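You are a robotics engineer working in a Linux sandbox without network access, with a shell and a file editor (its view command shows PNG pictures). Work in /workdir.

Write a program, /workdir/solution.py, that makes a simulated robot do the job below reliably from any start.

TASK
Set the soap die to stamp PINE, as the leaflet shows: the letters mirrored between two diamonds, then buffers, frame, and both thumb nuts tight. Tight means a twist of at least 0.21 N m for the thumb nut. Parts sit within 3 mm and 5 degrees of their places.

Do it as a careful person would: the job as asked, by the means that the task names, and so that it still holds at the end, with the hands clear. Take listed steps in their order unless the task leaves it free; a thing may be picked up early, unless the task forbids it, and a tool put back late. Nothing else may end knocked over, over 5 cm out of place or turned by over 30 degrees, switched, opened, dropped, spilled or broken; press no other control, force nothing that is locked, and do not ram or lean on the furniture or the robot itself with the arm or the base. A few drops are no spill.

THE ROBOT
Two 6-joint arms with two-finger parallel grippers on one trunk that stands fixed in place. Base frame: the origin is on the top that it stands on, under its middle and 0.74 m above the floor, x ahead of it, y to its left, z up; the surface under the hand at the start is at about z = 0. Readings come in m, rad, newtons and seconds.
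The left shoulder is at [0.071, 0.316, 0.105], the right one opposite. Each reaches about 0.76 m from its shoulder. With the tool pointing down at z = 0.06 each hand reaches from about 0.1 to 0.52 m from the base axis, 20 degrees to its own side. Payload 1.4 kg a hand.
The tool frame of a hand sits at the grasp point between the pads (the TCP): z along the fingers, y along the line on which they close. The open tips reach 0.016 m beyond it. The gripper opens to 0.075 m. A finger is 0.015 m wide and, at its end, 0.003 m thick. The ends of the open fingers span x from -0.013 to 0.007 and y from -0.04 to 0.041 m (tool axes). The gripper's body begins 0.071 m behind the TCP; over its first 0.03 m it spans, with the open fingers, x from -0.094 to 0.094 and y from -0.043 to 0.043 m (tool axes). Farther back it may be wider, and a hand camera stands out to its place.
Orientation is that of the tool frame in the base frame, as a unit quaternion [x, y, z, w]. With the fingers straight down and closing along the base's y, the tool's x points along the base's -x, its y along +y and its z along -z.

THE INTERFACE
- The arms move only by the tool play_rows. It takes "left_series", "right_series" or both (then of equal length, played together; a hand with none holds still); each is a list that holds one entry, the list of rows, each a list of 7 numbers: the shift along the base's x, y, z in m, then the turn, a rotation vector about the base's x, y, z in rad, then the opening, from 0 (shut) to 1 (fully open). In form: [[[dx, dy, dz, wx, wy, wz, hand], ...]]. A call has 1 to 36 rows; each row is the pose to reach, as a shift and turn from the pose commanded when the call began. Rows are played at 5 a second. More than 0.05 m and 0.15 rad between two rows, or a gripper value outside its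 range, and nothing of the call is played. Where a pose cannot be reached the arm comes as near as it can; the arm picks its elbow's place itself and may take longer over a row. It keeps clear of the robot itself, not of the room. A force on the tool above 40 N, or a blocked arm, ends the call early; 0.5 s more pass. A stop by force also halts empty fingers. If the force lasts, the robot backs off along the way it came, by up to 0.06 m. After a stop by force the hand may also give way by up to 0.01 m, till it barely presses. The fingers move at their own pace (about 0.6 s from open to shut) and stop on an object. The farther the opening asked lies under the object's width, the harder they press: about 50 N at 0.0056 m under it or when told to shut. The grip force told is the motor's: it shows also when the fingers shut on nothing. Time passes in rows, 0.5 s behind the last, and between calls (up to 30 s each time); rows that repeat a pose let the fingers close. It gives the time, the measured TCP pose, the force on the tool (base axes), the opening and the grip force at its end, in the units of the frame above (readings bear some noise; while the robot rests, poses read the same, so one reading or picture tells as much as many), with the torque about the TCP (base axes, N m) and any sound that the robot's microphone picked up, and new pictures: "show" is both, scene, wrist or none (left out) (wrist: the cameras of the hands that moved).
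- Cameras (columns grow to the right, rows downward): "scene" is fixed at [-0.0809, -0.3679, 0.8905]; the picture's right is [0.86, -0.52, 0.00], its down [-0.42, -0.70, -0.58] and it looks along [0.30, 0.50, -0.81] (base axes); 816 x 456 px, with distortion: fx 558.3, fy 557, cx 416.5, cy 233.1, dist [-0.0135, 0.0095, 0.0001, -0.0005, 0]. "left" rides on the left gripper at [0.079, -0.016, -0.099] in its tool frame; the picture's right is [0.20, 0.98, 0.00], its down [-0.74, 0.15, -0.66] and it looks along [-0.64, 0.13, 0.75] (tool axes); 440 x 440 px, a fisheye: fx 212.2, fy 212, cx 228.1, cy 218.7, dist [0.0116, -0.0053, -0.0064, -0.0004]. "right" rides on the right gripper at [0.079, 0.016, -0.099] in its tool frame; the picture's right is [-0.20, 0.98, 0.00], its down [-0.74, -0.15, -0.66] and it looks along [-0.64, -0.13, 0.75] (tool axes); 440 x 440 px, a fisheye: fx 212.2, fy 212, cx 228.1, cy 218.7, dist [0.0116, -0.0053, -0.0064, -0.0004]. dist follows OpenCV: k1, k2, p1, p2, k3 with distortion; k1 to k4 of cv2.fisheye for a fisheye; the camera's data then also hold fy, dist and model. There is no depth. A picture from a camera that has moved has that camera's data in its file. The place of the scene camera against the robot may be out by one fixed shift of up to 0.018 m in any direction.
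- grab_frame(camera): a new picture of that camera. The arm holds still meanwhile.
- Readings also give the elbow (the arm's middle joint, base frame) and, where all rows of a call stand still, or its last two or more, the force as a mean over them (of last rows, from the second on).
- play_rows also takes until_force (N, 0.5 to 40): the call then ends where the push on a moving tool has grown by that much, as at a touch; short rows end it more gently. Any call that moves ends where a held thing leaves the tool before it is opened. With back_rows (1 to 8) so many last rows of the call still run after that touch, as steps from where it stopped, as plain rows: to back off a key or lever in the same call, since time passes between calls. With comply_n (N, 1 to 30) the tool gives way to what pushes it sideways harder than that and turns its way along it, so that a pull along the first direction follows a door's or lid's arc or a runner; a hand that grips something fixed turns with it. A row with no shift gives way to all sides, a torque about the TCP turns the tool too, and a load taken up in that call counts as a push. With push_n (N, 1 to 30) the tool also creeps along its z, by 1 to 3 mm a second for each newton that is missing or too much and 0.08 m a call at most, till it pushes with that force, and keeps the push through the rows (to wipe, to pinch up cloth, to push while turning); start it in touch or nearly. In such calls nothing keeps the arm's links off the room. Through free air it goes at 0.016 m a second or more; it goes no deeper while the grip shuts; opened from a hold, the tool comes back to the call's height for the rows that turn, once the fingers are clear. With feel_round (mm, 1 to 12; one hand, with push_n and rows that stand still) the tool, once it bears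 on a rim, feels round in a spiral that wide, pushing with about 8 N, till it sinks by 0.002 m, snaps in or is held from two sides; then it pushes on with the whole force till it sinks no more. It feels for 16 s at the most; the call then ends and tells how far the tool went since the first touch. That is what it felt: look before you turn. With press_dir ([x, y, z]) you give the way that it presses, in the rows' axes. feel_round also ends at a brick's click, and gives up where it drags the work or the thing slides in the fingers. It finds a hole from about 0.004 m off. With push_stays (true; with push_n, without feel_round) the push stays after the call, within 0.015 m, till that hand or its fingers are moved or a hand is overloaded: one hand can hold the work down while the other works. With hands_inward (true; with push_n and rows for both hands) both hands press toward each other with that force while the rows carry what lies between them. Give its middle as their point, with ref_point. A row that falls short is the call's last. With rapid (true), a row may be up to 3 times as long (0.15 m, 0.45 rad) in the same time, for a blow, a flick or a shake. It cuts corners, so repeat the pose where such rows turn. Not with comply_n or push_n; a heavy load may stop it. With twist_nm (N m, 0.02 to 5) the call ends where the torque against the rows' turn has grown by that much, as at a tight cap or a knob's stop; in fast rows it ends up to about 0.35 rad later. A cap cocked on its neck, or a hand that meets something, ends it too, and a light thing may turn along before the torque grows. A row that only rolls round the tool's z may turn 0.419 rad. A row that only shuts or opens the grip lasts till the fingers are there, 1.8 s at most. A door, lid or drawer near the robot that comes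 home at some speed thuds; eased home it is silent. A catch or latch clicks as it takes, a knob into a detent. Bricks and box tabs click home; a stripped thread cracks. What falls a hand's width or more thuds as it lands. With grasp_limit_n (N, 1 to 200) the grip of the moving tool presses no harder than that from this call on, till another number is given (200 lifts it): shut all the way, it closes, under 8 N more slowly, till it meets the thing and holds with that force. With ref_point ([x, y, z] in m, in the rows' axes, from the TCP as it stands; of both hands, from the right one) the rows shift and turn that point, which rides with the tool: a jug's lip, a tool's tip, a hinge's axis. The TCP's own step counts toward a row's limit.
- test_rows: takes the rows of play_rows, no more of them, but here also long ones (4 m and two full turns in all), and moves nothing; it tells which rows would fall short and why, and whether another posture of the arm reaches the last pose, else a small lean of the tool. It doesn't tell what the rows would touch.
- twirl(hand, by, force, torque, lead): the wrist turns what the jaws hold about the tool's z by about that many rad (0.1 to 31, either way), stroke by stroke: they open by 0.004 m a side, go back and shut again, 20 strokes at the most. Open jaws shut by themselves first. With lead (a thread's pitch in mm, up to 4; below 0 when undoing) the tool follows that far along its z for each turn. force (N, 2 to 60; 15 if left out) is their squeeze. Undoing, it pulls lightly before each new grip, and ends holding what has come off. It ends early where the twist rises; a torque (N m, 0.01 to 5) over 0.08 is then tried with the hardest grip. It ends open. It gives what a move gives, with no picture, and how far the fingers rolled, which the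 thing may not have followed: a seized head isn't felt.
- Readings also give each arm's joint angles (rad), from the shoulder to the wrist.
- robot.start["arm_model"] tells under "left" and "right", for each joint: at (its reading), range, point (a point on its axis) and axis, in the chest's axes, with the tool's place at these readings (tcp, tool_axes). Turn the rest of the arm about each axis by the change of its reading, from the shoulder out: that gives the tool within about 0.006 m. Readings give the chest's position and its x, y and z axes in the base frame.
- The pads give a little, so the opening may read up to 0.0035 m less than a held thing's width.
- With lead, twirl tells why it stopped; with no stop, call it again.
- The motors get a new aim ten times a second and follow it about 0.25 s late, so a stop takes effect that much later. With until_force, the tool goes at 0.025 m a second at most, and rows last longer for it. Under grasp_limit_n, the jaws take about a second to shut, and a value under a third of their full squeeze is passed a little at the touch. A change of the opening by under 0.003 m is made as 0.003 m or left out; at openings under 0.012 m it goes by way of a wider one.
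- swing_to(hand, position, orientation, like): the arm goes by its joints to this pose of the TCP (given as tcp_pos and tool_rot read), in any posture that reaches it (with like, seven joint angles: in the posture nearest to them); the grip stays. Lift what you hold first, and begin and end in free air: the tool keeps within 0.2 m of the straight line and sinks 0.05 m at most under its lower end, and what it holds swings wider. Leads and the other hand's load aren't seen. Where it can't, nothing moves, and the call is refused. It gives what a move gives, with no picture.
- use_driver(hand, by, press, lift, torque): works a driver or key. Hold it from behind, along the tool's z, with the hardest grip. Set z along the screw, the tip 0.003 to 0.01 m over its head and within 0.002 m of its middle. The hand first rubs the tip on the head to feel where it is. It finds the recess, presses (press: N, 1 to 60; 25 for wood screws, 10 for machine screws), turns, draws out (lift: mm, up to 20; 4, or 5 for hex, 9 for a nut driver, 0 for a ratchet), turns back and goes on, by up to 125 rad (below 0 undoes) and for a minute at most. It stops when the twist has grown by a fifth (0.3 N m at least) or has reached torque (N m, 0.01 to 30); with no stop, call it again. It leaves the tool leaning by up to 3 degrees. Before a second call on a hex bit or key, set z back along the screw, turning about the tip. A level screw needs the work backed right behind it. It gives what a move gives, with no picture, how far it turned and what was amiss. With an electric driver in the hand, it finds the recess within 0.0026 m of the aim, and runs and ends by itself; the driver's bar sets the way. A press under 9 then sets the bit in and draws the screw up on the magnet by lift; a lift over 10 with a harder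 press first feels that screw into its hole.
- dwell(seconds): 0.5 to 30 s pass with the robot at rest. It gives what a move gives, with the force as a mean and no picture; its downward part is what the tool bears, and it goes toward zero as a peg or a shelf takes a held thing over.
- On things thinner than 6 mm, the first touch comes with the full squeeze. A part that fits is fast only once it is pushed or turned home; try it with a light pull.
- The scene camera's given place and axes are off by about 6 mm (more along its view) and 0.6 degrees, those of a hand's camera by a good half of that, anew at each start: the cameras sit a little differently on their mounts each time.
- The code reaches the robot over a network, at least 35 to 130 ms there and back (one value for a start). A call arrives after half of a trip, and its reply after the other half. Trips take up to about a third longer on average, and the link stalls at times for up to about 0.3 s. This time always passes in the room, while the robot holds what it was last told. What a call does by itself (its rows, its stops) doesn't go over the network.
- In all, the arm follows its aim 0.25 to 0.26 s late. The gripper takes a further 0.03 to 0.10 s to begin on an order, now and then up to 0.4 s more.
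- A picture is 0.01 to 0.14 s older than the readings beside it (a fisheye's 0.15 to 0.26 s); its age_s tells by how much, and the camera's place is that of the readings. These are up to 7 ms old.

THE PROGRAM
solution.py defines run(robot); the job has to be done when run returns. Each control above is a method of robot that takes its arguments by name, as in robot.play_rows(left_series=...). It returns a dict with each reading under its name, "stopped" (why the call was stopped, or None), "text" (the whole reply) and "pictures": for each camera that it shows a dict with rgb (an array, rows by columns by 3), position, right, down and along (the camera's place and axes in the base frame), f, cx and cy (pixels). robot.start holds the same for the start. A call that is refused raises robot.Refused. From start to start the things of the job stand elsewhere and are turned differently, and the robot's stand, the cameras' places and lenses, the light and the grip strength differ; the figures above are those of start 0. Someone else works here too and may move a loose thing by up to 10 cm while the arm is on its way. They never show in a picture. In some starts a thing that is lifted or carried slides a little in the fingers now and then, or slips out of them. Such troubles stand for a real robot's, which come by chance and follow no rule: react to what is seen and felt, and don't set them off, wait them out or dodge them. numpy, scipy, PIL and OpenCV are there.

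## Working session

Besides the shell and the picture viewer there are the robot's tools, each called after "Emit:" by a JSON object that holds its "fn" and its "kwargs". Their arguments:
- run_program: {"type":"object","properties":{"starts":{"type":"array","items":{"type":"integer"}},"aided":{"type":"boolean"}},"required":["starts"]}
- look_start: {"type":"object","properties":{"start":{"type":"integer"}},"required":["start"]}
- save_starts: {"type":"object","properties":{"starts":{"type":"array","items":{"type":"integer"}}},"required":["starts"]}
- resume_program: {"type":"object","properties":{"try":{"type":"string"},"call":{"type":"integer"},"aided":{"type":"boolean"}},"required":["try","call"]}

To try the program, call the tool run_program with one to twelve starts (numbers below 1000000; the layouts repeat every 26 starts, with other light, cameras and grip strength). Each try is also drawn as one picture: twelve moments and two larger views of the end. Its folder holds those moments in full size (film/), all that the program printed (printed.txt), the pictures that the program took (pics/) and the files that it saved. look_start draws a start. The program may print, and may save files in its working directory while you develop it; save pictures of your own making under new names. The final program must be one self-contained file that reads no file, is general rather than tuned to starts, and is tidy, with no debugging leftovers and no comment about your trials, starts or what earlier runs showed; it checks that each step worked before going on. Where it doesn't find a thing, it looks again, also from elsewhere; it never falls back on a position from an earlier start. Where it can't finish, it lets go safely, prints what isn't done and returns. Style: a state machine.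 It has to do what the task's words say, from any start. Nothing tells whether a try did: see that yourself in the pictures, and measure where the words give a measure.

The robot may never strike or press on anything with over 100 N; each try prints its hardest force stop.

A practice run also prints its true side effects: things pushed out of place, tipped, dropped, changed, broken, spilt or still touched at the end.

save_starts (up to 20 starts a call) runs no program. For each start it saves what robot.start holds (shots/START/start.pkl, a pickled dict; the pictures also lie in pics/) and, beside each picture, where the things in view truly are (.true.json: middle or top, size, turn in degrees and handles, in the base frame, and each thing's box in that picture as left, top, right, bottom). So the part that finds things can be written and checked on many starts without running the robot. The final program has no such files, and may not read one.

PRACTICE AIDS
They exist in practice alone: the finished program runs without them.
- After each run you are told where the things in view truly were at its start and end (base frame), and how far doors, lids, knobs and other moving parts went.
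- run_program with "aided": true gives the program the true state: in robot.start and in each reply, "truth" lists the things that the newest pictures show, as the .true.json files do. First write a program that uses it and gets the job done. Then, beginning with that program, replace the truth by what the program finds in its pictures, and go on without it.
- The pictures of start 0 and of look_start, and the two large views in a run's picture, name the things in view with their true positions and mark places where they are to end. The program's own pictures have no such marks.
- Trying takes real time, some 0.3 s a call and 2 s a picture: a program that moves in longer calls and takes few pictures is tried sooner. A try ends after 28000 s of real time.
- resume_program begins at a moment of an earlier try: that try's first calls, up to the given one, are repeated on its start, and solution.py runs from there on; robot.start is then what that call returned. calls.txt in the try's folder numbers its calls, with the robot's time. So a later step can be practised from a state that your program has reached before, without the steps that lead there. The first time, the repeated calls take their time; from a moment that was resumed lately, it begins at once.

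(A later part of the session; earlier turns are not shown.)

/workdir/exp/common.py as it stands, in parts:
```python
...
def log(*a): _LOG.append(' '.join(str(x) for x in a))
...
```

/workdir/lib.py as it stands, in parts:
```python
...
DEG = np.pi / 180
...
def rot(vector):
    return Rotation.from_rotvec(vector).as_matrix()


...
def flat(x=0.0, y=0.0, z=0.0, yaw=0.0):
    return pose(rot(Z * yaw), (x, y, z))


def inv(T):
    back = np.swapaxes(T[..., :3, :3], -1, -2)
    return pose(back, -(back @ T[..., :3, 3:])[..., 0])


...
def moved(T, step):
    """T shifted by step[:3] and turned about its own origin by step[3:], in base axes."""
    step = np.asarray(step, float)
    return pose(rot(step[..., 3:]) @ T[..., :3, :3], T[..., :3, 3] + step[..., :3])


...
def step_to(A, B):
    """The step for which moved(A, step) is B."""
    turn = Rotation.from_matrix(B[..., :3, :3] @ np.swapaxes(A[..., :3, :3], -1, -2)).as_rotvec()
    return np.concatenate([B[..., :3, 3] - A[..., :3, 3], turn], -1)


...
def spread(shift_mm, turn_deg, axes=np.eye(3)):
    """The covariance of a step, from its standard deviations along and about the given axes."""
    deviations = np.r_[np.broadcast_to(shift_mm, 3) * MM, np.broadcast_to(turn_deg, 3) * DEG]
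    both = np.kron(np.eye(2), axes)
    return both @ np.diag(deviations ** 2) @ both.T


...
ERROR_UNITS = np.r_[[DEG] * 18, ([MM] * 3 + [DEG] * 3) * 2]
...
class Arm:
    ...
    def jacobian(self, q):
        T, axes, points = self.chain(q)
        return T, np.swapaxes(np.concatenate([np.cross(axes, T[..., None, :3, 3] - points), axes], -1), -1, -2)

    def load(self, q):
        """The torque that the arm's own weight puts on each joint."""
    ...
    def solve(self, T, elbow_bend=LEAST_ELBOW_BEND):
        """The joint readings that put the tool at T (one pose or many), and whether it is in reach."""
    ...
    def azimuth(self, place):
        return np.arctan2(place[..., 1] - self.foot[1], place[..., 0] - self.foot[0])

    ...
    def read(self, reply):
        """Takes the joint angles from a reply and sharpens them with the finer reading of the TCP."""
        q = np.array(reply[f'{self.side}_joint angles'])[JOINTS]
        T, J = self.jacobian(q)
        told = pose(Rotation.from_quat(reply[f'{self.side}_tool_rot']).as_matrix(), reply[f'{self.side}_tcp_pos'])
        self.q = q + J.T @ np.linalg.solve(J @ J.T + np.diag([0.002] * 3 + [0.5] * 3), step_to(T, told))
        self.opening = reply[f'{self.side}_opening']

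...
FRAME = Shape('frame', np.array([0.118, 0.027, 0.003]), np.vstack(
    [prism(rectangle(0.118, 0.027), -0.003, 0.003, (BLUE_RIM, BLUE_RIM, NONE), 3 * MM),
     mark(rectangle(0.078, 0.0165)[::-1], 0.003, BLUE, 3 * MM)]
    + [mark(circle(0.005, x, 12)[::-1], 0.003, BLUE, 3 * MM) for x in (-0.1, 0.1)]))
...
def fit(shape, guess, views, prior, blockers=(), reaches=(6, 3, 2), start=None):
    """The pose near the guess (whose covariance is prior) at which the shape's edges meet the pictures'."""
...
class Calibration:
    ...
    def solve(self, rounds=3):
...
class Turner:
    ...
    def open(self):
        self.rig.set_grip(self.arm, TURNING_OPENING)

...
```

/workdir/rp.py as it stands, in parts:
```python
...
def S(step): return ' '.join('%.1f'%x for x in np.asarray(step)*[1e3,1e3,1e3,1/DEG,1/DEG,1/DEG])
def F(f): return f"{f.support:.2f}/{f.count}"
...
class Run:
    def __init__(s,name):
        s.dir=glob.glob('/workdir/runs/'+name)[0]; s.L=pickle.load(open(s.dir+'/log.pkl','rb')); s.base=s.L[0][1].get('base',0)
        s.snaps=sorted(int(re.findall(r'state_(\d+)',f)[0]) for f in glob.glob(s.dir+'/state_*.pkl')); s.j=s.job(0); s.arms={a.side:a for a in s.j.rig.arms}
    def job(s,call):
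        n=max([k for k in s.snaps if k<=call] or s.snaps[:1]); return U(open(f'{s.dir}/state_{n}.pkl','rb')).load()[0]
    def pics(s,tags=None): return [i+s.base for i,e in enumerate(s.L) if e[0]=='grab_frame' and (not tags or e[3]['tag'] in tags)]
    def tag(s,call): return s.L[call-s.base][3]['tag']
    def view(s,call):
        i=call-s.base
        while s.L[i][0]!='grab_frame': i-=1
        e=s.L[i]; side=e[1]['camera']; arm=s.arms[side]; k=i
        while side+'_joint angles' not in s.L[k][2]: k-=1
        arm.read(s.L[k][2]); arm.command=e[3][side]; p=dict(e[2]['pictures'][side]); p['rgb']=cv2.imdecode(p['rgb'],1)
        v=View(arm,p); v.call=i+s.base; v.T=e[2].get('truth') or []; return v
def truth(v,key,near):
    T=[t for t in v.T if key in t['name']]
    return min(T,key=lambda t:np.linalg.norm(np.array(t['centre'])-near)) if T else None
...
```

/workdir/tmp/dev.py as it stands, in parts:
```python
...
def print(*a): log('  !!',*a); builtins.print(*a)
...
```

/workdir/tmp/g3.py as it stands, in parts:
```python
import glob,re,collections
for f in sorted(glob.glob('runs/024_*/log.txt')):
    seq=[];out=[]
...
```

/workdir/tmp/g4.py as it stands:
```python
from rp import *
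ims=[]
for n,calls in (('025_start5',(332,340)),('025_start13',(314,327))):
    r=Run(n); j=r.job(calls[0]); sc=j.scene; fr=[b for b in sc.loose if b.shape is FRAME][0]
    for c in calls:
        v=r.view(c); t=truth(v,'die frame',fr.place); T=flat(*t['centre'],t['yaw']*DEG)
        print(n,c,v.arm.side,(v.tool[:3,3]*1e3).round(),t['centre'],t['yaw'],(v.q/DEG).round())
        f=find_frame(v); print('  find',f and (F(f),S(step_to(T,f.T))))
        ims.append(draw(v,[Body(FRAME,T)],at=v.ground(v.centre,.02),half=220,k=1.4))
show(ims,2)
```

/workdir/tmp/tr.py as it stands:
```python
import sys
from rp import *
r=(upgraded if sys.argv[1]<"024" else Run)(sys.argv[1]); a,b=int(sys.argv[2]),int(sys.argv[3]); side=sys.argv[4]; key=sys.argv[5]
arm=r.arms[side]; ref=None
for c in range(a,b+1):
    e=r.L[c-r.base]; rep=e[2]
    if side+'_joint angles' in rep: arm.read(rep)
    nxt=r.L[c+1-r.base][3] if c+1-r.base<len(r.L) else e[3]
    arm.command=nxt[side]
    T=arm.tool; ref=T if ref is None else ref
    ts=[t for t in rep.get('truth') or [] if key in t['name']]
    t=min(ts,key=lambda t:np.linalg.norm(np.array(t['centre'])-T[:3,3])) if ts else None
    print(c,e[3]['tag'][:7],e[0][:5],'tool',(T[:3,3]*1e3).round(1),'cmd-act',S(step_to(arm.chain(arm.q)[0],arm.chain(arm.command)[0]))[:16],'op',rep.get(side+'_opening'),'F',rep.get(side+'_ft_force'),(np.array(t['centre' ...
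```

View /workdir/tmp/s.png

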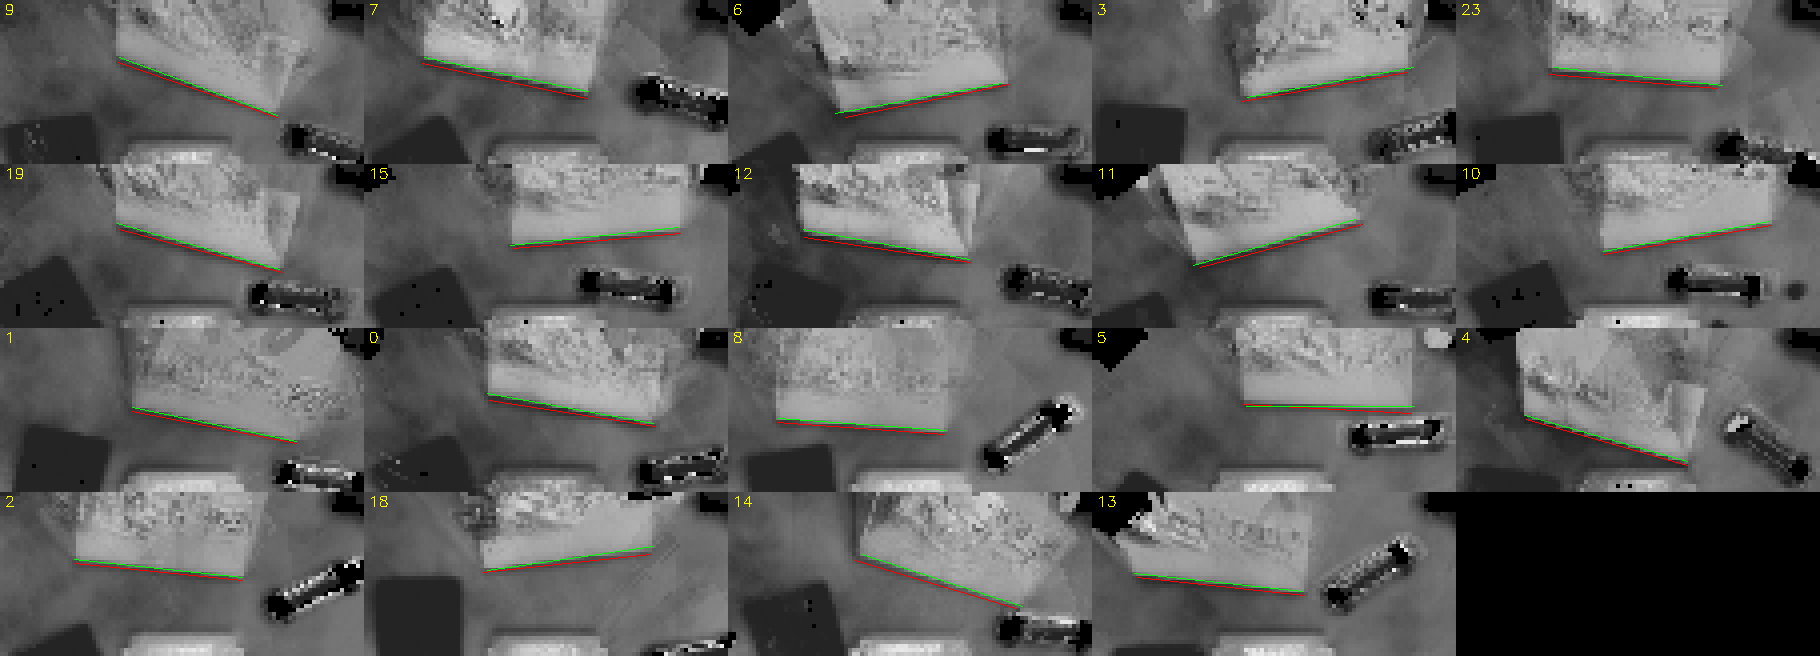

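```bash
cd /workdir && sed -i 's/j=r.job(calls\[0\])/j=r.job(0)/' tmp/g4.py && rm tmp/s.png && ./py tmp/g4.py
```

```text
025_start5 332 left [451. -38.  86.] [0.447, -0.058, 0.017] -86.0 [ 42.  55.  30.  77.  80. -41.]
  find None
025_start5 340 left [453. -41.  88.] [0.447, -0.058, 0.017] -86.0 [ 42.  56.  29.  77.  79. -42.]
  find None
025_start13 314 left [500.  12.  84.] [0.501, 0.013, 0.017] -58.0 [ 33.  54.  33.  71.  81. -23.]
  find None
025_start13 327 left [505.   9.  34.] [0.501, 0.013, 0.017] -58.0 [ 34.  63.  26.  73.  82. -23.]
  find ('0.65/330', '13.8 -10.2 4.4 6.1 4.0 -179.6')
```

View /workdir/tmp/s.png

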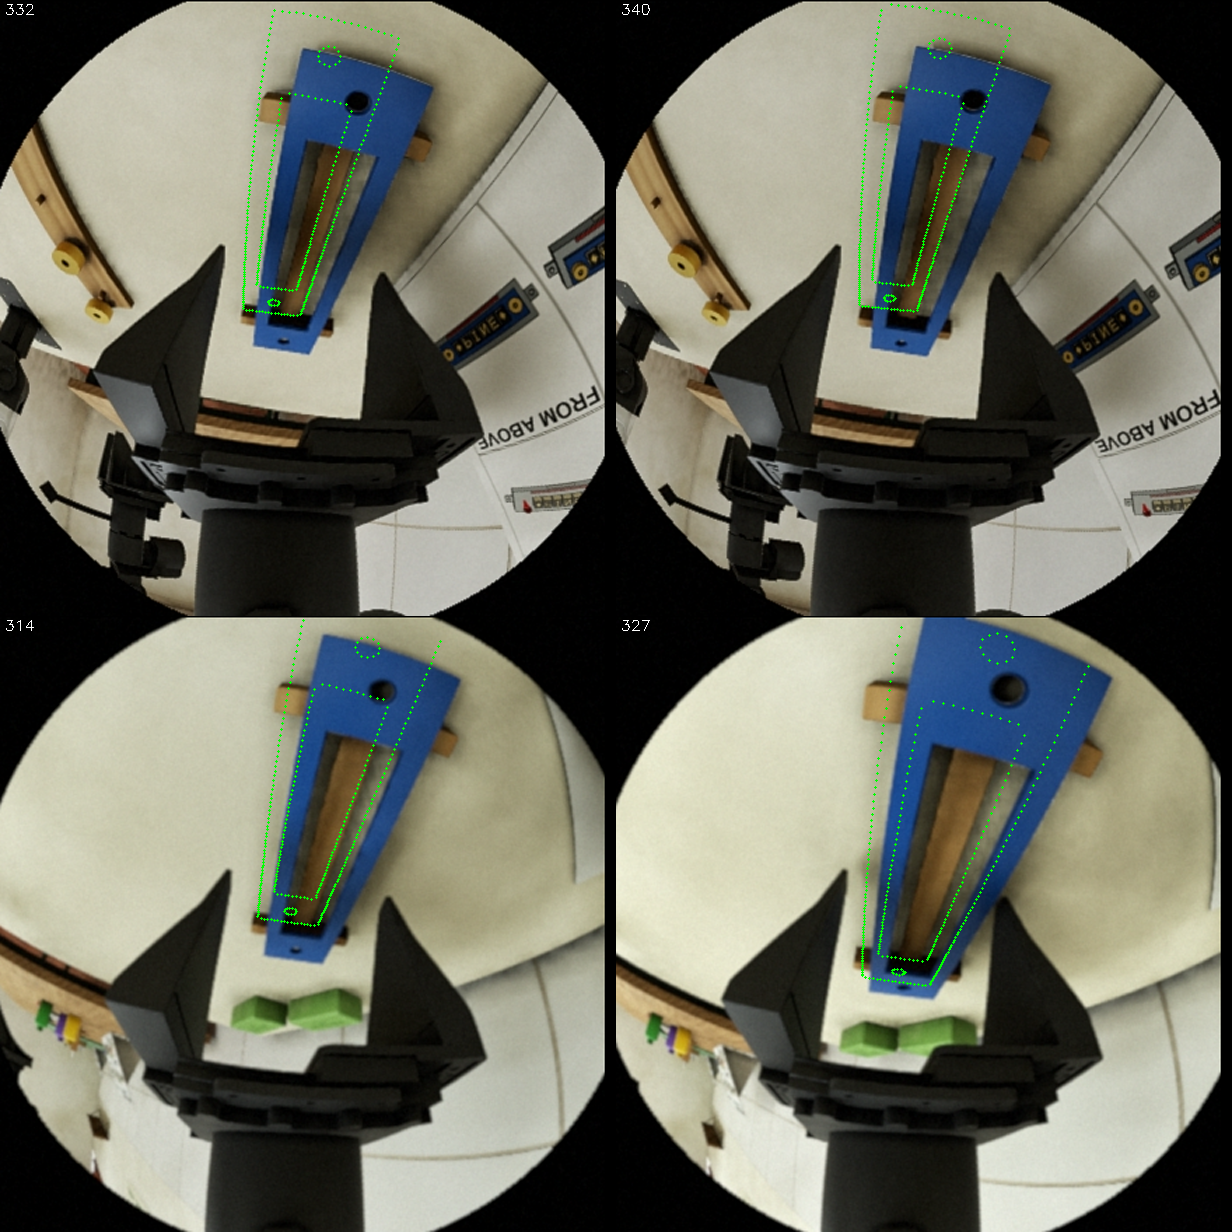

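```bash
cd /workdir && cat > tmp/g4.py <<'EOF'
from rp import *
for n,rng in (('025_start5',(20,68,330,345)),('025_start13',(20,68,312,362))):
    r=Run(n); j=r.job(0); sc=j.scene; fr=[b for b in sc.loose if b.shape is FRAME][0]
    a=j.rig.arms[0]; print((a.errors/ERROR_UNITS).round(2).reshape(5,6)[[0,1,3]].tolist())
    for c in r.pics():
        if not (rng[0]<=c<=rng[1] or rng[2]<=c<=rng[3]): continue
        v=r.view(c); t=truth(v,'die frame',fr.place)
        if not t or v.arm.side!='left': continue
        T=flat(*t['centre'],t['yaw']*DEG)
        fs=[fit(FRAME,moved(T,(dx,dy,0,0,0,0)),[v],spread(20,6),(),(12,8,5,3,2,2)) for dx in(-.015,0,.015) for dy in (-.02,0,.02)]
        f=max(fs,key=lambda f:f.support)
        if f.support<.6: continue
        tool=T@inv(f.T)@v.tool
        dq=np.linalg.solve(a.jacobian(v.q)[1],step_to(v.tool,tool))
        print(c,r.tag(c),(v.q/DEG).round(),F(f),'tool err',S(step_to(v.tool,tool)),'dq',(dq/DEG).round(1),'cmd',((v.q-a.command)/DEG).round(1) if 0 else '')
EOF
./py tmp/g4.py; ./py tmp/tr.py 025_start5 329 333 left | cut -c1-220
```

```text
[[-0.32, 0.05, 0.7, 3.59, -0.23, -1.89], [0.0, 0.07, -0.12, 0.73, 1.07, 0.0], [0.0, 0.6, 0.49, 0.05, -1.04, 0.0]]
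35 tie_arms [ 47.  28.  55.  77.  91. -29.] 0.82/338 tool err 0.5 -1.2 2.5 0.3 0.6 0.5 dq [ 0.   1.6 -3.2  2.2 -0.   0.6] cmd 
38 tie_arms [41. 38. 54. 64. 89. 35.] 0.74/338 tool err 0.4 -0.2 -0.5 -0.2 0.7 0.0 dq [-0.2  0.6 -0.9  0.7 -0.6  0.1] cmd 
41 tie_arms [ 17.  -8.  99.  86.  90. -27.] 0.88/173 tool err -2.6 13.3 3.6 -1.6 1.1 -0.5 dq [-4.2 -0.7 -0.4  1.7 -2.1 -4.6] cmd 
44 tie_arms [  6.   4. 101.  72.  90.  32.] 0.82/96 tool err -0.9 10.0 0.2 -2.0 1.4 -0.8 dq [-3.   0.7 -0.5  1.  -2.3 -3.7] cmd 
68 take_stock [-67.  16.  83.  76.  91.  35.] 0.62/259 tool err 30.2 -3.5 -228.1 -20.1 3.9 -1.8 dq [  2.8  17.9  30.7 -28.6  -4.3   1.3] cmd 
[[0.25, 0.37, 0.69, 4.09, 2.27, 0.11], [0.0, 0.06, -0.15, 0.78, 0.54, 0.0], [0.02, 0.8, 0.27, 0.06, -1.29, -0.0]]
20 learn_arms [  1.  -4. 106.  74.  88.  79.] 0.86/23 tool err -7.3 -5.8 14.8 1.7 0.1 0.6 dq [ 2.4 -1.5 -2.3  3.8  1.9  2.9] cmd 
35 tie_arms [ 37.  27.  57.  76.  88. -31.] 0.87/338 tool err 5.3 5.0 4.6 -1.0 2.3 0.0 dq [-1.9  2.6 -5.4  4.1 -2.7 -1. ] cmd 
38 tie_arms [30. 38. 55. 63. 86. 33.] 0.77/338 tool err -1.5 0.1 -0.5 0.2 -0.6 -0.3 dq [ 0.2 -0.9  1.7 -1.1  0.4 -0.3] cmd 
41 tie_arms [ 17.  -8.  99.  86.  87. -29.] 0.93/211 tool err -4.8 12.7 14.4 -0.7 2.0 -0.2 dq [-3.6  0.6 -3.8  5.1 -1.6 -3.6] cmd 
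44 tie_arms [  6.   3. 102.  71.  87.  29.] 0.84/280 tool err -3.5 6.6 4.3 -0.9 0.6 -0.7 dq [-1.7 -0.3 -0.5  1.5 -1.  -2.3] cmd 
47 tie_arms [-52.  -3.  95.  85.  89. -32.] 0.62/73 tool err -19.3 -18.4 21.6 1.2 0.6 2.4 dq [-0.3 -5.  -0.2  4.7  1.3  2. ] cmd 
50 tie_arms [-62.   8.  96.  72.  89.  28.] 0.64/10 tool err 7.2 24.0 -5.5 -0.6 -0.8 -0.9 dq [-1.3  5.7 -5.1 -0.3 -1.1 -2.1] cmd 
314 reach [ 33.  54.  33.  71.  81. -23.] 0.63/266 tool err 23.7 -36.3 -16.0 -3.4 11.5 -0.7 dq [ -1.2  43.  -78.5  42.9  -9.2   1.7] cmd 
316 search [33. 39. 39. 77. 87.  0.] 0.80/338 tool err -0.6 -0.2 1.7 0.1 0.6 -0.1 dq [-0.   1.3 -2.8  2.1 -0.3 -0. ] cmd 
320 reach [ 33.  56.  30.  73.  81. -23.] 0.76/336 tool err -4.2 5.7 -8.6 -2.0 5.4 -0.2 dq [-1.8  4.3 -6.6  5.8 -5.1 -0.3] cmd 
325 reach [ 34.  55.  31.  70.  84. -23.] 0.78/310 tool err 4.3 7.2 1.5 -4.0 4.6 -0.0 dq [ -2.9   5.  -10.3   6.9  -6.5  -0.2] cmd 
327 reach [ 34.  63.  26.  73.  82. -23.] 0.72/326 tool err -11.0 6.7 -6.0 -0.7 1.3 -0.3 dq [ -0.4 -10.6  22.1 -10.7  -1.4  -0.2] cmd 
332 reach [ 34.  57.  26.  76.  85. -24.] 0.81/338 tool err -4.6 7.9 -4.2 -1.6 2.5 -0.1 dq [-1.4 -4.   8.5 -3.3 -3.1 -0.4] cmd 
334 reach [ 34.  50.  48.  62.  85. -24.] 0.78/318 tool err 11.9 -1.8 14.8 -4.5 2.1 0.1 dq [-2.3  3.5 -9.7  5.4 -5.4 -0.3] cmd 
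337 search [33. 31. 53. 67. 87.  0.] 0.82/338 tool err -0.0 -1.9 4.5 0.1 -0.3 -0.0 dq [ 0.3  0.6 -2.1  1.3  0.4  0.1] cmd 
343 search [33. 38. 41. 77. 87.  0.] 0.81/338 tool err 5.6 -2.0 14.2 -1.2 -0.7 0.0 dq [-0.4  2.8 -8.   3.9 -0.7 -0.1] cmd 
347 reach [ 33.  55.  31.  76.  81. -24.] 0.80/338 tool err 0.1 8.1 -1.1 -2.8 4.7 -0.1 dq [-2.5  4.2 -7.9  6.3 -5.5 -0.9] cmd 
351 reach [ 32.  55.  33.  75.  80. -24.] 0.81/338 tool err -1.5 5.8 -3.5 -2.1 4.1 -0.2 dq [-1.8  3.  -5.1  4.5 -4.4 -0.7] cmd 
353 reach [ 32.  50.  49.  62.  80. -24.] 0.76/338 tool err 0.0 0.8 0.9 -1.6 2.6 -0.3 dq [-1.   2.  -4.   3.4 -3.  -0.3] cmd 
358 grasp [ 32.  49.  55.  58.  81. -24.] 0.70/338 tool err -0.8 1.8 1.3 -2.8 4.4 -0.2 dq [-1.8  2.6 -5.2  4.9 -5.1 -0.4] cmd 
361 carry [ 32.  54.  36.  74.  81. -24.] 0.76/303 tool err -2.8 3.6 -1.6 -5.2 4.9 -0.2 dq [-2.6  0.6 -0.7  1.6 -7.5 -0.7] cmd Traceback (most recent call last):
  File "/workdir/tmp/tr.py", line 3, in <module>
    r=(upgraded if sys.argv[1]<"024" else Run)(sys.argv[1]); a,b=int(sys.argv[2]),int(sys.argv[3]); side=sys.argv[4]; key=sys.argv[5]
                                                                                                                          ~~~~~~~~^^^
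IndexError: list index out of range
```

```bash
cd /workdir && cat tmp/tr.py; cat > tmp/g5.py <<'EOF'
from rp import *
r=Run('025_start13')
for c in list(range(310,322))+list(range(349,362)):
    e=r.L[c]
    if 'left_joint angles' in e[2]: print(c,e[0],e[3]['tag'],'t %.1f'%e[2]['time_s'],(np.array(e[2]['left_joint angles'])/DEG).round(1),'cmd',(e[3]['left']/DEG).round(1),e[2]['left_ft_force'],e[2]['left_wrist_torque'],e[2].get('stopped'))
    elif e[0]=='grab_frame':
        v=r.view(c); print(c,'pic',e[1],(v.q/DEG).round(1),'t',e[2].get('time_s'),[p.get('age_s') for p in e[2]['pictures'].values()])
EOF
./py tmp/g5.py
```

```text
import sys
from rp import *
r=(upgraded if sys.argv[1]<"024" else Run)(sys.argv[1]); a,b=int(sys.argv[2]),int(sys.argv[3]); side=sys.argv[4]; key=sys.argv[5]
arm=r.arms[side]; ref=None
for c in range(a,b+1):
    e=r.L[c-r.base]; rep=e[2]
    if side+'_joint angles' in rep: arm.read(rep)
    nxt=r.L[c+1-r.base][3] if c+1-r.base<len(r.L) else e[3]
    arm.command=nxt[side]
    T=arm.tool; ref=T if ref is None else ref
    ts=[t for t in rep.get('truth') or [] if key in t['name']]
    t=min(ts,key=lambda t:np.linalg.norm(np.array(t['centre'])-T[:3,3])) if ts else None
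    print(c,e[3]['tag'][:7],e[0][:5],'tool',(T[:3,3]*1e3).round(1),'cmd-act',S(step_to(arm.chain(arm.q)[0],arm.chain(arm.command)[0]))[:16],'op',rep.get(side+'_opening'),'F',rep.get(side+'_ft_force'),(np.array(t['centre'])*1e3).round().astype(int) if t else '',t and t['tilt'],t and t['yaw'])
310 pic {'camera': 'left'} [ 34.7  12.8  98.5  65.3  87.3 -24.9] t None [0.169]
313 play_rows reach t 479.6 [ 33.3  54.    0.   33.3  70.8  80.9 -23.5] cmd [ 34.9  12.5  98.6  65.2  87.3 -24.8] [-5.5, 3.0, -3.3] [0.03, -0.04, 0.02] None
314 pic {'camera': 'left'} [ 33.4  54.   33.2  71.   80.8 -23.4] t None [0.162]
315 play_rows search t 481.9 [33.2 38.9  0.  39.1 76.6 87.   0.4] cmd [ 33.3  54.7  30.8  72.3  80.8 -23.3] [-1.2, 0.4, -1.7] [0.01, -0.04, -0.02] None
316 pic {'camera': 'left'} [33.2 38.8 39.3 76.5 86.9  0.5] t None [0.167]
319 play_rows reach t 484.7 [ 33.1  56.3   0.   30.1  72.9  80.9 -23.4] cmd [33.3 39.  39.5 76.8 87.1  0.7] [-3.9, 1.7, -1.0] [-0.07, -0.08, 0.05] None
320 pic {'camera': 'left'} [ 33.1  56.4  30.1  73.   80.8 -23.3] t None [0.179]
321 play_rows recover t 486.4 [ 33.1  55.5   0.   26.8  74.4  80.9 -23.3] cmd [ 33.1  55.2  30.3  72.6  80.8 -23.4] [-5.5, 3.6, -1.7] [-0.06, -0.06, -0.04] None
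350 play_rows reach t 518.0 [ 32.4  55.1   0.   33.   74.5  80.6 -24.3] cmd [ 33.2  55.4  29.2  76.8  81.3 -23.9] [-5.5, 2.9, -3.3] [-0.04, -0.04, 0.01] None
351 pic {'camera': 'left'} [ 32.4  55.1  32.6  74.7  80.5 -24.2] t None [0.177]
352 play_rows reach t 520.1 [ 32.2  50.2   0.   48.7  61.6  80.5 -24.3] cmd [ 32.3  54.8  31.3  75.3  80.5 -24.5] [5.1, -2.6, 1.0] [0.01, -0.01, 0.01] None
353 pic {'camera': 'left'} [ 32.2  50.3  48.7  61.8  80.4 -24.2] t None [0.184]
354 play_rows reach t 522.1 [ 32.2  48.8   0.   56.3  56.8  80.8 -24.5] cmd [ 32.2  49.7  49.3  61.8  80.4 -24.5] [-2.4, 1.0, -1.4] [0.01, 0.02, 0.0] None
355 play_rows reach t 523.7 [ 32.3  49.1   0.   54.   58.1  80.8 -24.5] cmd [ 32.3  49.   55.1  57.4  80.7 -24.5] [-5.7, 3.1, -2.1] [-0.04, -0.06, 0.01] None
356 play_rows reach t 525.2 [ 32.3  49.3   0.   54.6  57.9  80.8 -24.5] cmd [ 32.3  49.1  54.9  57.6  80.7 -24.5] [-1.0, -0.1, 0.0] [-0.01, 0.0, 0.0] None
357 play_rows reach t 526.8 [ 32.3  49.3   0.   54.7  57.6  80.8 -24.5] cmd [ 32.3  49.2  55.1  57.4  80.7 -24.5] [-1.2, 1.7, -1.1] [-0.03, -0.02, -0.01] None
358 pic {'camera': 'left'} [ 32.3  49.4  54.6  57.7  80.7 -24.4] t None [0.161]
359 play_rows grasp t 528.5 [ 32.3  49.3   0.   54.6  57.6  80.8 -24.5] cmd [ 32.3  49.2  55.1  57.3  80.7 -24.5] [1.8, -0.7, 1.4] [0.0, 0.03, -0.01] None
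360 play_rows grasp t 530.8 [ 32.2  54.1   0.   35.6  74.   80.8 -24.6] cmd [ 32.3  49.2  55.1  57.3  80.7 -24.5] [4.3, -1.6, -0.2] [0.04, 0.05, 0.01] None
361 pic {'camera': 'left'} [ 32.2  54.1  35.6  74.   80.7 -24.5] t None [0.179]
```

```bash
cd /workdir && cat > tmp/g6.py <<'EOF'
from rp import *
import sys
for name in sys.argv[1:]:
  for d in sorted(glob.glob('runs/'+name)):
    if not glob.glob(d+'/state_*'): continue
    r=(upgraded if '023' in d else Run)(d[5:]); fr=[b for b in r.j.scene.loose if b.shape is FRAME][0]
    L=open(d+'/log.txt').read()
    cs=[int(x) for x in re.findall(r'^(\d+) \d+s frame grasp held',L,re.M)]
    for c in cs[:1]:
        v=r.view(c-2); t=truth(v,'die frame',fr.place)
        T=flat(*t['centre'],t['yaw']*DEG)
        fs=[fit(FRAME,moved(T,(dx,dy,0,0,0,0)),[v],spread(20,6),(),(12,8,5,3,2,2)) for dx,dy in ((0,0),(.012,0),(-.012,0),(0,.015),(0,-.015))]
        f=max(fs,key=lambda f:f.support)
        tool=T@inv(f.T)@v.tool
        dq=np.linalg.solve(v.arm.jacobian(v.q)[1],step_to(v.tool,tool))
        print(d[5:].replace('start',''),v.arm.side[0],(v.q/DEG).round().astype(int),F(f),'err',S(step_to(v.tool,tool)),'| pitch %.1f j5 %.1f'%(dq[1:4].sum()/DEG,dq[4]/DEG),'load',v.load[3:5].round(2)*100)
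EOF
./py tmp/g6.py '023_start5' '023_start1[34]' '024_*' '025_*'
```

```text
023_5 r [ 34  49  56  76  90 -56] 0.87/291 err 1.4 2.2 0.6 0.1 5.9 0.5 | pitch 4.8 j5 -3.3 load [  6. -11.]
023_13 l [ 32  49  56  56  81 -24] 0.71/338 err -0.0 1.8 0.8 -0.7 1.3 -0.2 | pitch 0.8 j5 -1.5 load [54.  5.]
023_14 r [  11   53   57   63  109 -115] 0.73/290 err -0.1 2.3 0.7 -3.0 3.4 0.7 | pitch 3.9 j5 2.3 load [ 43. -31.]
024_0 r [ 13  14 111  53  66 -84] 0.78/307 err 0.8 -0.3 -0.2 -0.2 0.4 0.2 | pitch 0.5 j5 0.1 load [19. 15.]
024_1 r [-65  38  76  69  89  37] 0.72/285 err -1.8 0.1 0.1 -0.3 -0.6 0.5 | pitch -0.5 j5 -0.4 load [-1.  8.]
024_10 l [ 43  53  48  70  77 -49] 0.75/312 err 0.8 1.6 -0.6 0.1 1.2 0.1 | pitch 1.0 j5 -0.9 load [31.  5.]
024_11 l [ 52  53  49  68  84 -43] 0.82/294 err -0.9 1.9 -1.1 0.6 4.3 -0.1 | pitch 3.2 j5 -3.2 load [35. -2.]
024_12 r [ 10  18 106  48  67 -60] 0.75/316 err 1.5 0.5 -0.4 -0.1 0.3 -0.0 | pitch 0.3 j5 0.1 load [31. 15.]
024_15 l [ 46  53  49  69  79 -53] 0.73/313 err 0.1 -1.0 -0.6 0.1 1.1 -0.1 | pitch 0.8 j5 -0.7 load [33.  2.]
024_19 l [ 49  47  59  67  82 -45] 0.77/313 err 0.3 0.5 -1.1 0.1 0.8 -0.2 | pitch 0.7 j5 -0.6 load [25. -0.]
024_23 r [-49  31  88  63  90  60] 0.75/315 err 0.2 0.1 0.2 0.2 0.7 0.4 | pitch 0.6 j5 0.4 load [ 6. 11.]
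024_3 r [-46  52  52  79  91  27] 0.79/296 err -0.6 0.9 0.5 -0.6 1.5 0.6 | pitch 0.6 j5 1.5 load [-1.  5.]
024_6 l [ 53  50  53  68  86 -37] 0.79/328 err 0.9 -0.0 -0.2 0.1 1.0 0.3 | pitch 0.7 j5 -0.7 load [28. -3.]
024_7 r [ -31   49   56   73   91 -106] 0.82/295 err 1.3 2.1 -0.4 1.3 3.6 0.4 | pitch 3.7 j5 0.7 load [ 25. -13.]
024_9 r [ 13   1 126  39  73 -61] 0.75/314 err -0.5 0.8 -0.3 0.1 0.3 0.5 | pitch 0.4 j5 -0.3 load [50.  8.]
025_1 r [-66  38  75  69  89  36] 0.72/291 err -0.3 0.6 1.0 -0.1 0.5 0.5 | pitch 0.1 j5 0.5 load [-0.  9.]
025_13 l [ 32  49  55  58  81 -24] 0.71/338 err -0.8 1.8 1.3 -2.8 4.4 -0.2 | pitch 2.3 j5 -5.1 load [53.  5.]
025_14 r [  11   52   58   62  109 -115] 0.71/289 err -0.7 2.8 -0.5 -2.8 3.5 0.7 | pitch 3.9 j5 2.1 load [ 42. -32.]
025_16 r [-44  47  60  72  90  55] 0.77/284 err -1.0 -1.0 0.2 -0.0 1.4 -0.3 | pitch 1.0 j5 1.0 load [13. 11.]
025_17 r [-46  43  68  71  91  47] 0.76/304 err 1.4 1.1 0.1 0.0 0.5 0.1 | pitch 0.3 j5 0.3 load [5. 9.]
025_20 r [-47  34  82  63  90  30] 0.77/287 err -1.3 0.8 -0.1 -0.2 1.5 -0.1 | pitch 0.8 j5 1.2 load [10.  7.]
025_21 r [-50  27  94  57  91  65] 0.76/283 err -0.1 0.9 0.1 0.4 1.8 -0.0 | pitch 1.5 j5 1.2 load [18. 11.]
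025_22 r [-40  55  47  80  90  61] 0.72/292 err -1.1 1.2 0.2 -0.1 0.2 0.1 | pitch 0.1 j5 0.2 load [ 6. 11.]
025_24 r [ 16   9 116  44  77 -64] 0.78/338 err 1.5 0.3 0.2 -0.2 0.3 0.5 | pitch 0.5 j5 -0.0 load [41.  3.]
025_25 r [-36  51  52  76  95  56] 0.79/325 err 1.5 1.2 -0.6 0.1 1.6 0.8 | pitch 1.3 j5 0.9 load [12.  5.]
025_4 r [ 17  18 106  43  81 -33] 0.79/338 err 0.3 0.1 -0.1 0.8 1.3 0.4 | pitch 1.1 j5 -1.4 load [41.  3.]
```

```bash
cd /workdir && cat > tmp/g4.py <<'EOF'
from rp import *
for n,rng in (('025_start5',(330,365)),('025_start13',(312,362))):
    r=Run(n); j=r.job(0); sc=j.scene; fr=[b for b in sc.loose if b.shape is FRAME][0]
    a=j.rig.arms[0]
    for c in r.pics():
        if not (rng[0]<=c<=rng[1]): continue
        v=r.view(c); t=truth(v,'die frame',fr.place)
        if not t or v.arm.side!='left': continue
        T=flat(*t['centre'],t['yaw']*DEG)
        fs=[fit(FRAME,moved(T,(dx,dy,dz,0,0,0)),[v],spread(20,(.3,.3,1)),(),(12,8,5,3,2,2)) for dx in(-.02,0,.02) for dy in (-.02,0,.02) for dz in (-.012,0,.012)]
        f=max(fs,key=lambda f:f.support)
        e=T[:3,3]-f.T[:3,3]; az=a.azimuth(T[:3,3])
        print(c,r.tag(c)[:6],(v.q/DEG).round(),F(f),'true-model radial,tang,z',(rot(-az*Z)@e*1e3).round(1),'tool z %.0f'%(v.tool[2,3]*1e3))
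EOF
./py tmp/g4.py
```

```text
332 reach [ 42.  55.  30.  77.  80. -41.] 0.61/338 true-model radial,tang,z [-19.8  -0.  -24.8] tool z 86
340 reach [ 42.  56.  29.  77.  79. -42.] 0.53/338 true-model radial,tang,z [-23.3   0.2 -21.8] tool z 88
348 reach [ 42.  56.  28.  76.  79. -42.] 0.53/338 true-model radial,tang,z [-28.5  -2.8 -27. ] tool z 93
356 reach [ 42.  55.  30.  78.  79. -42.] 0.68/338 true-model radial,tang,z [-17.   -0.4 -20.9] tool z 85
364 reach [ 42.  57.  26.  74.  79. -42.] 0.40/252 true-model radial,tang,z [ 14.1  12.2 -33.8] tool z 92
314 reach [ 33.  54.  33.  71.  81. -23.] 0.57/338 true-model radial,tang,z [-37.    6.8 -18.2] tool z 84
316 search [33. 39. 39. 77. 87.  0.] 0.80/338 true-model radial,tang,z [-1.6 -1.1  0.5] tool z 174
320 reach [ 33.  56.  30.  73.  81. -23.] 0.77/336 true-model radial,tang,z [ -9.6  -1.6 -10.4] tool z 77
325 reach [ 34.  55.  31.  70.  84. -23.] 0.77/311 true-model radial,tang,z [-2.9  0.7  2.1] tool z 91
327 reach [ 34.  63.  26.  73.  82. -23.] 0.71/328 true-model radial,tang,z [-13.1  -0.7  -6.4] tool z 34
332 reach [ 34.  57.  26.  76.  85. -24.] 0.82/338 true-model radial,tang,z [-9.7  0.7 -4.3] tool z 92
334 reach [ 34.  50.  48.  62.  85. -24.] 0.69/320 true-model radial,tang,z [11.9  0.4 18.1] tool z 53
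337 search [33. 31. 53. 67. 87.  0.] 0.82/338 true-model radial,tang,z [ 1.4 -0.9  4.6] tool z 174
341 reach [ 33.  56.  27.  74.  81. -24.] 0.43/316 true-model radial,tang,z [ -3.5 -12.  -30.6] tool z 93
343 search [33. 38. 41. 77. 87.  0.] 0.82/338 true-model radial,tang,z [ 8.6 -1.1 18.4] tool z 171
347 reach [ 33.  55.  31.  76.  81. -24.] 0.80/338 true-model radial,tang,z [-7.2  1.  -2.6] tool z 87
351 reach [ 32.  55.  33.  75.  80. -24.] 0.81/338 true-model radial,tang,z [-6.7  0.1 -4.3] tool z 76
353 reach [ 32.  50.  49.  62.  80. -24.] 0.75/338 true-model radial,tang,z [-1.1 -0.8  0.5] tool z 45
358 grasp [ 32.  49.  55.  58.  81. -24.] 0.69/338 true-model radial,tang,z [-1.9 -0.2 -0.3] tool z 26
361 carry [ 32.  54.  36.  74.  81. -24.] 0.69/302 true-model radial,tang,z [-4.4 -0.2 -3.1] tool z 71
```

```bash
cd /workdir; grep -E "thum|thu" runs/025_start25/log.txt | grep -v "held" | cut -c1-200 | head -24; echo; grep -E "reach_nut|check_nut|tighten" runs/025_start24/log.txt | cut -c1-110 | awk 'NR<6 || /nut/' | head -20; echo; sed -n '/right thu plan/,/right thu check/p' runs/025_start20/log.txt | cut -c1-170 | head -50
```

```text
68 123s P in pock take_stock die[321,-249,10] fra[434,-560,17] dia[251,-56,19] I[199,-21,19] H[282,-10,19] P[147,14,19] E[230,25,19] T[314,37,19] dia[178,60,19] L[262,72,19] N[210,107,19] buf[220,-431
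340 524s left thum examine [162,-528,16] lean 0 0.82/180 [([163, -528, 16], -121.0, 0)]
342 524s left thum plan right final cost 0.0 lean -0 x 0 [162,-528,16]->[321,-149,45] j6 2 -26
348 533s left thum reach 0.3 0.3 0.0 0.2 -0.0 0.1 0.78/92 moved -1.5 0.0 0.0 -0.0 0.0 -0.3
356 545s left thum aim miss 2.0 0.5 19.3 -0.0 -0.1 -0.4
362 554s left thum feel_height 1.2 drift 0.9 0.2 0.0 0.0 -0.0 0.0
385 577s left thum start_thread 
386 577s left thum check 0.79/92 off -0.2 0.0 6.2 -1.4 0.2 -0.0 [([320, -150, 52], 154.0, 0)]
390 586s right thu examine [132,-576,16] lean 0 0.82/180 [([134, -576, 16], -121.0, 0)]
392 586s right thu plan right final cost 0.1 lean -0 x 0 [132,-576,16]->[320,-349,45] j6 2 46
398 594s right thu reach 0.2 0.7 -0.6 0.1 0.1 -0.1 0.76/92 moved -1.2 0.2 -0.0 -0.0 0.0 0.1
406 604s right thu aim miss -0.5 -1.1 21.3 -0.3 -0.0 -0.0
412 612s right thu feel_height 0.6 drift 1.2 -0.3 0.0 -0.0 -0.0 -0.0
435 638s right thu start_thread 
436 638s right thu check 0.81/92 off -0.5 0.1 6.2 -0.6 0.4 -0.2 [([320, -350, 52], 50.0, 0)]
454 650s left thum reach_nut right -105..105 r 0.302
499 754s left thum tighten turns 2.3 idle 0.02 [0.03, 0.07, 0.03, 0.02, 0.01, 0.03, 0.02, 0.04, 0.01, 0.04, 0.03, 0.02, 0.06, 0.04, 0.05, 0.07, 0.03, 0.03, 0.01, 0.05]
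  !! left thumb nut: the nut does not get tight
563 1053s left thum run_down FAILED 0.81/92 off -0.5 0.1 6.2 -0.6 0.4 -0.2
565 1056s left thum recover 
583 1067s left thum reach_nut right -105..105 r 0.302
601 1094s left thum tighten turns 0.6 idle 0.02 [0.24, 0.39, 0.41]
602 1094s left thum check_nut 0.88/78 off 0.1 0.3 -0.9 0.0 0.1 0.1 [([320, -150, 45], -29.0, 0)]
620 1105s right thu reach_nut right -105..105 r 0.264

474 694s left thum reach_nut left -105..105 r 0.266
507 733s left thum tighten turns 0.6 idle 0.04 [0.05, 0.03, 0.05, 0.02, 0.01, 0.01, 0.02, -0.0, 0.02, 0.03, 0.
540 777s left thum tighten turns 1.2 idle 0.05 [0.02, 0.02, 0.06, 0.02, 0.0, 0.02, 0.03, 0.02, 0.01, 0.01, 0.0
573 817s left thum tighten turns 1.8 idle 0.01 [0.03, 0.03, 0.05, 0.03, 0.04, 0.09, 0.03, 0.04, 0.08, 0.0, 0.0
606 861s left thum tighten turns 2.3 idle 0.01 [0.09, 0.06, 0.04, 0.02, 0.04, 0.04, 0.07, 0.04, 0.05, 0.07, 0.
842 1218s left thum check_nut 0.86/78 off 0.1 -0.0 -0.4 0.3 -0.1 -0.0 [([320, 250, 46], 24.0, 0)]
860 1230s right thu reach_nut left -105..105 r 0.362
1345 1884s right thu check_nut 0.84/80 off 0.2 -0.3 -0.6 -0.1 0.3 0.0 [([320, 50, 46], 122.0, 0)]
1363 1893s left thum reach_nut left -105..105 r 0.266
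1377 1909s left thum check_nut 0.82/78 off -0.1 0.1 0.1 0.2 0.0 0.1 [([320, 250, 46], 24.0, 0)]

399 615s right thu plan right RELAY cost 5.9 lean -38 x -8 [209,-681,9]->[160,-120,16] j6 15 1
404 624s right thu reach -0.7 0.8 -0.9 0.2 0.2 -0.0 0.75/92 moved -1.7 -0.5 -0.6 -0.7 -0.1 -0.1
407 629s right thu grasp held -1.9 0.0 -1.5 0.0 -0.1 0.0 0.67/92 open 0.0288 F 58.1
     held 408 -1.6 -0.1 -1.5 -0.1 0.0 0.1 0.72/56 | slid 1.0 0.1 -4.7 -0.1 0.4 0.1 0.77/55 px 0.5  tz 2 tilt 36
     held 410 -1.6 -0.1 -1.5 -0.0 -0.2 0.0 0.46/56 | slid 0.1 -0.0 -3.6 -0.1 0.1 0.0 0.49/55 px 0.5  tz 2 tilt 25
414 645s right thu lay_down taken 0.00 [([157, -127, 8], -8.0, 0)]
418 652s right thu examine [157,-126,8] lean 0 0.77/182 [([157, -127, 8], -8.0, 0)]
420 652s right thu plan right final cost 0.1 lean -0 x 0 [157,-126,8]->[321,-350,45] j6 5 42
425 660s right thu reach -0.5 -0.0 0.2 -0.2 -0.1 -0.1 0.83/92 moved -0.2 -0.1 -0.1 -0.0 0.0 0.7
  !! right thumb nut: stopped in row 5 (right hand): the held thing left the tool; the commanded pose is now the measured one
429 664s right thu grasp FAILED 0.73/92 off -0.6 -0.3 -0.2 -0.1 -0.0 0.8
431 667s right thu recover 
433 669s right thu search ['[153,-122,8]', '[362,-139,15]']
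437 677s right thu examine [152,-122,8] lean 0 0.77/184 [([153, -122, 8], 4.0, 0)]
439 677s right thu plan right final cost 0.1 lean -0 x 0 [152,-122,8]->[321,-350,45] j6 0 42
447 689s right thu reach 1.1 2.2 0.6 0.4 -0.2 0.4 0.84/92 moved -0.3 -0.8 -0.1 -0.0 -0.0 0.5
  !! right thumb nut: stopped in row 9 (right hand): the held thing left the tool; the commanded pose is now the measured one
451 694s right thu grasp FAILED 0.76/92 off 0.1 0.4 0.0 0.1 -0.0 0.2
452 695s right thu recover 
456 704s right thu examine [329,-165,16] lean 0 0.00/0 [([320, -150, 52], -143.0, 0)]
460 711s right thu search ['[245,-286,13]']
464 719s right thu examine [244,-286,15] lean 88 0.59/174 [([243, -286, 15], 15.0, 90)]
466 719s right thu plan right RELAY cost 13.5 lean -52 x -11 [244,-286,15]->[240,-480,16] j6 30 -1
  !! right thumb nut: the fingers do not get round the part
474 735s right thu reach FAILED 0.57/92 off -0.7 0.4 -0.2 0.8 0.2 0.2
475 737s right thu recover 
477 741s right thu search ['[246,-287,12]', '[355,-120,12]']
481 749s right thu examine [244,-286,15] lean 88 0.56/176 [([243, -286, 15], 15.0, 90)]
483 749s right thu plan right RELAY cost 13.9 lean -60 x -12 [244,-286,15]->[240,-480,16] j6 45 -1
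491 764s right thu reach -0.8 0.5 2.9 0.2 0.0 -0.0 0.61/80 moved -1.5 -1.0 -0.9 -2.5 -0.1 0.6
494 768s right thu grasp held -2.8 0.0 2.7 0.0 -1.3 0.0 0.56/80 open 0.0281 F 58.5
     held 495 -2.8 -0.0 2.7 0.1 -1.7 -0.1 0.57/43 | slid 2.0 0.0 -0.1 -0.0 8.5 0.1 0.64/42 px 0.1  tz 1 tilt 90
     held 497 -2.8 -0.0 2.7 0.0 -1.6 -0.0 0.59/42 | slid -2.4 -0.0 1.4 0.0 -3.6 -0.0 0.66/42 px 0.1  tz -1 tilt 31
501 781s right thu lay_down taken 0.02 [([241, -473, 8], 83.0, 0)]
505 788s right thu examine [242,-475,8] lean 0 0.85/182 [([241, -473, 8], 83.0, 0)]
507 788s right thu plan right final cost 0.1 lean -0 x 0 [242,-475,8]->[321,-350,45] j6 0 42
513 798s right thu reach 0.0 -0.9 -0.8 -0.1 0.0 -0.3 0.77/92 moved 0.1 0.4 -0.1 -0.1 0.0 -0.4
516 802s right thu grasp held 0.0 0.0 -0.6 0.0 0.0 0.0 0.69/92 open 0.0284 F 58.0
     held 517 0.2 0.1 -0.6 0.0 0.3 0.0 0.82/58 | slid 0.2 0.1 -0.5 0.0 0.7 0.0 0.82/58 px 0.4  tz -0 tilt 0
     held 519 0.2 0.1 -0.6 0.0 0.1 0.0 0.89/58 | slid 0.1 0.1 -0.5 0.1 0.3 0.0 0.89/58 px 0.3  tz -0 tilt 0
     held 521 0.1 0.2 -0.6 0.0 0.0 0.0 0.84/58 | slid 0.1 0.2 -0.5 0.0 0.1 0.0 0.84/58 px 0.3  tz 0 tilt 0
521 807s right thu aim miss -0.8 0.3 19.4 -0.1 -0.1 0.1
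   dab 6.4 3.2 14.3 -0.1 -0.3 0.1 rim 14 Fz 4.6
     held 526 -0.3 0.1 0.1 0.1 -0.1 0.0 0.85/58 | slid 0.2 0.2 -0.6 0.1 0.1 0.0 0.86/58 px 0.1  tz 0 tilt 0
526 814s right thu feel_height 0.8 drift 0.2 -0.2 0.0 -0.0 -0.0 0.1
   dab 0.6 0.4 13.4 0.2 -0.1 -0.1 rim 14 Fz 3.9
   dab 0.2 -2.0 7.2 -0.2 0.0 -0.2 rim 14 Fz -1.4
554 847s right thu start_thread 
555 847s right thu check 0.86/92 off -0.3 0.1 6.3 -0.3 0.1 0.0 [([320, -350, 52], -131.0, 0)]
```

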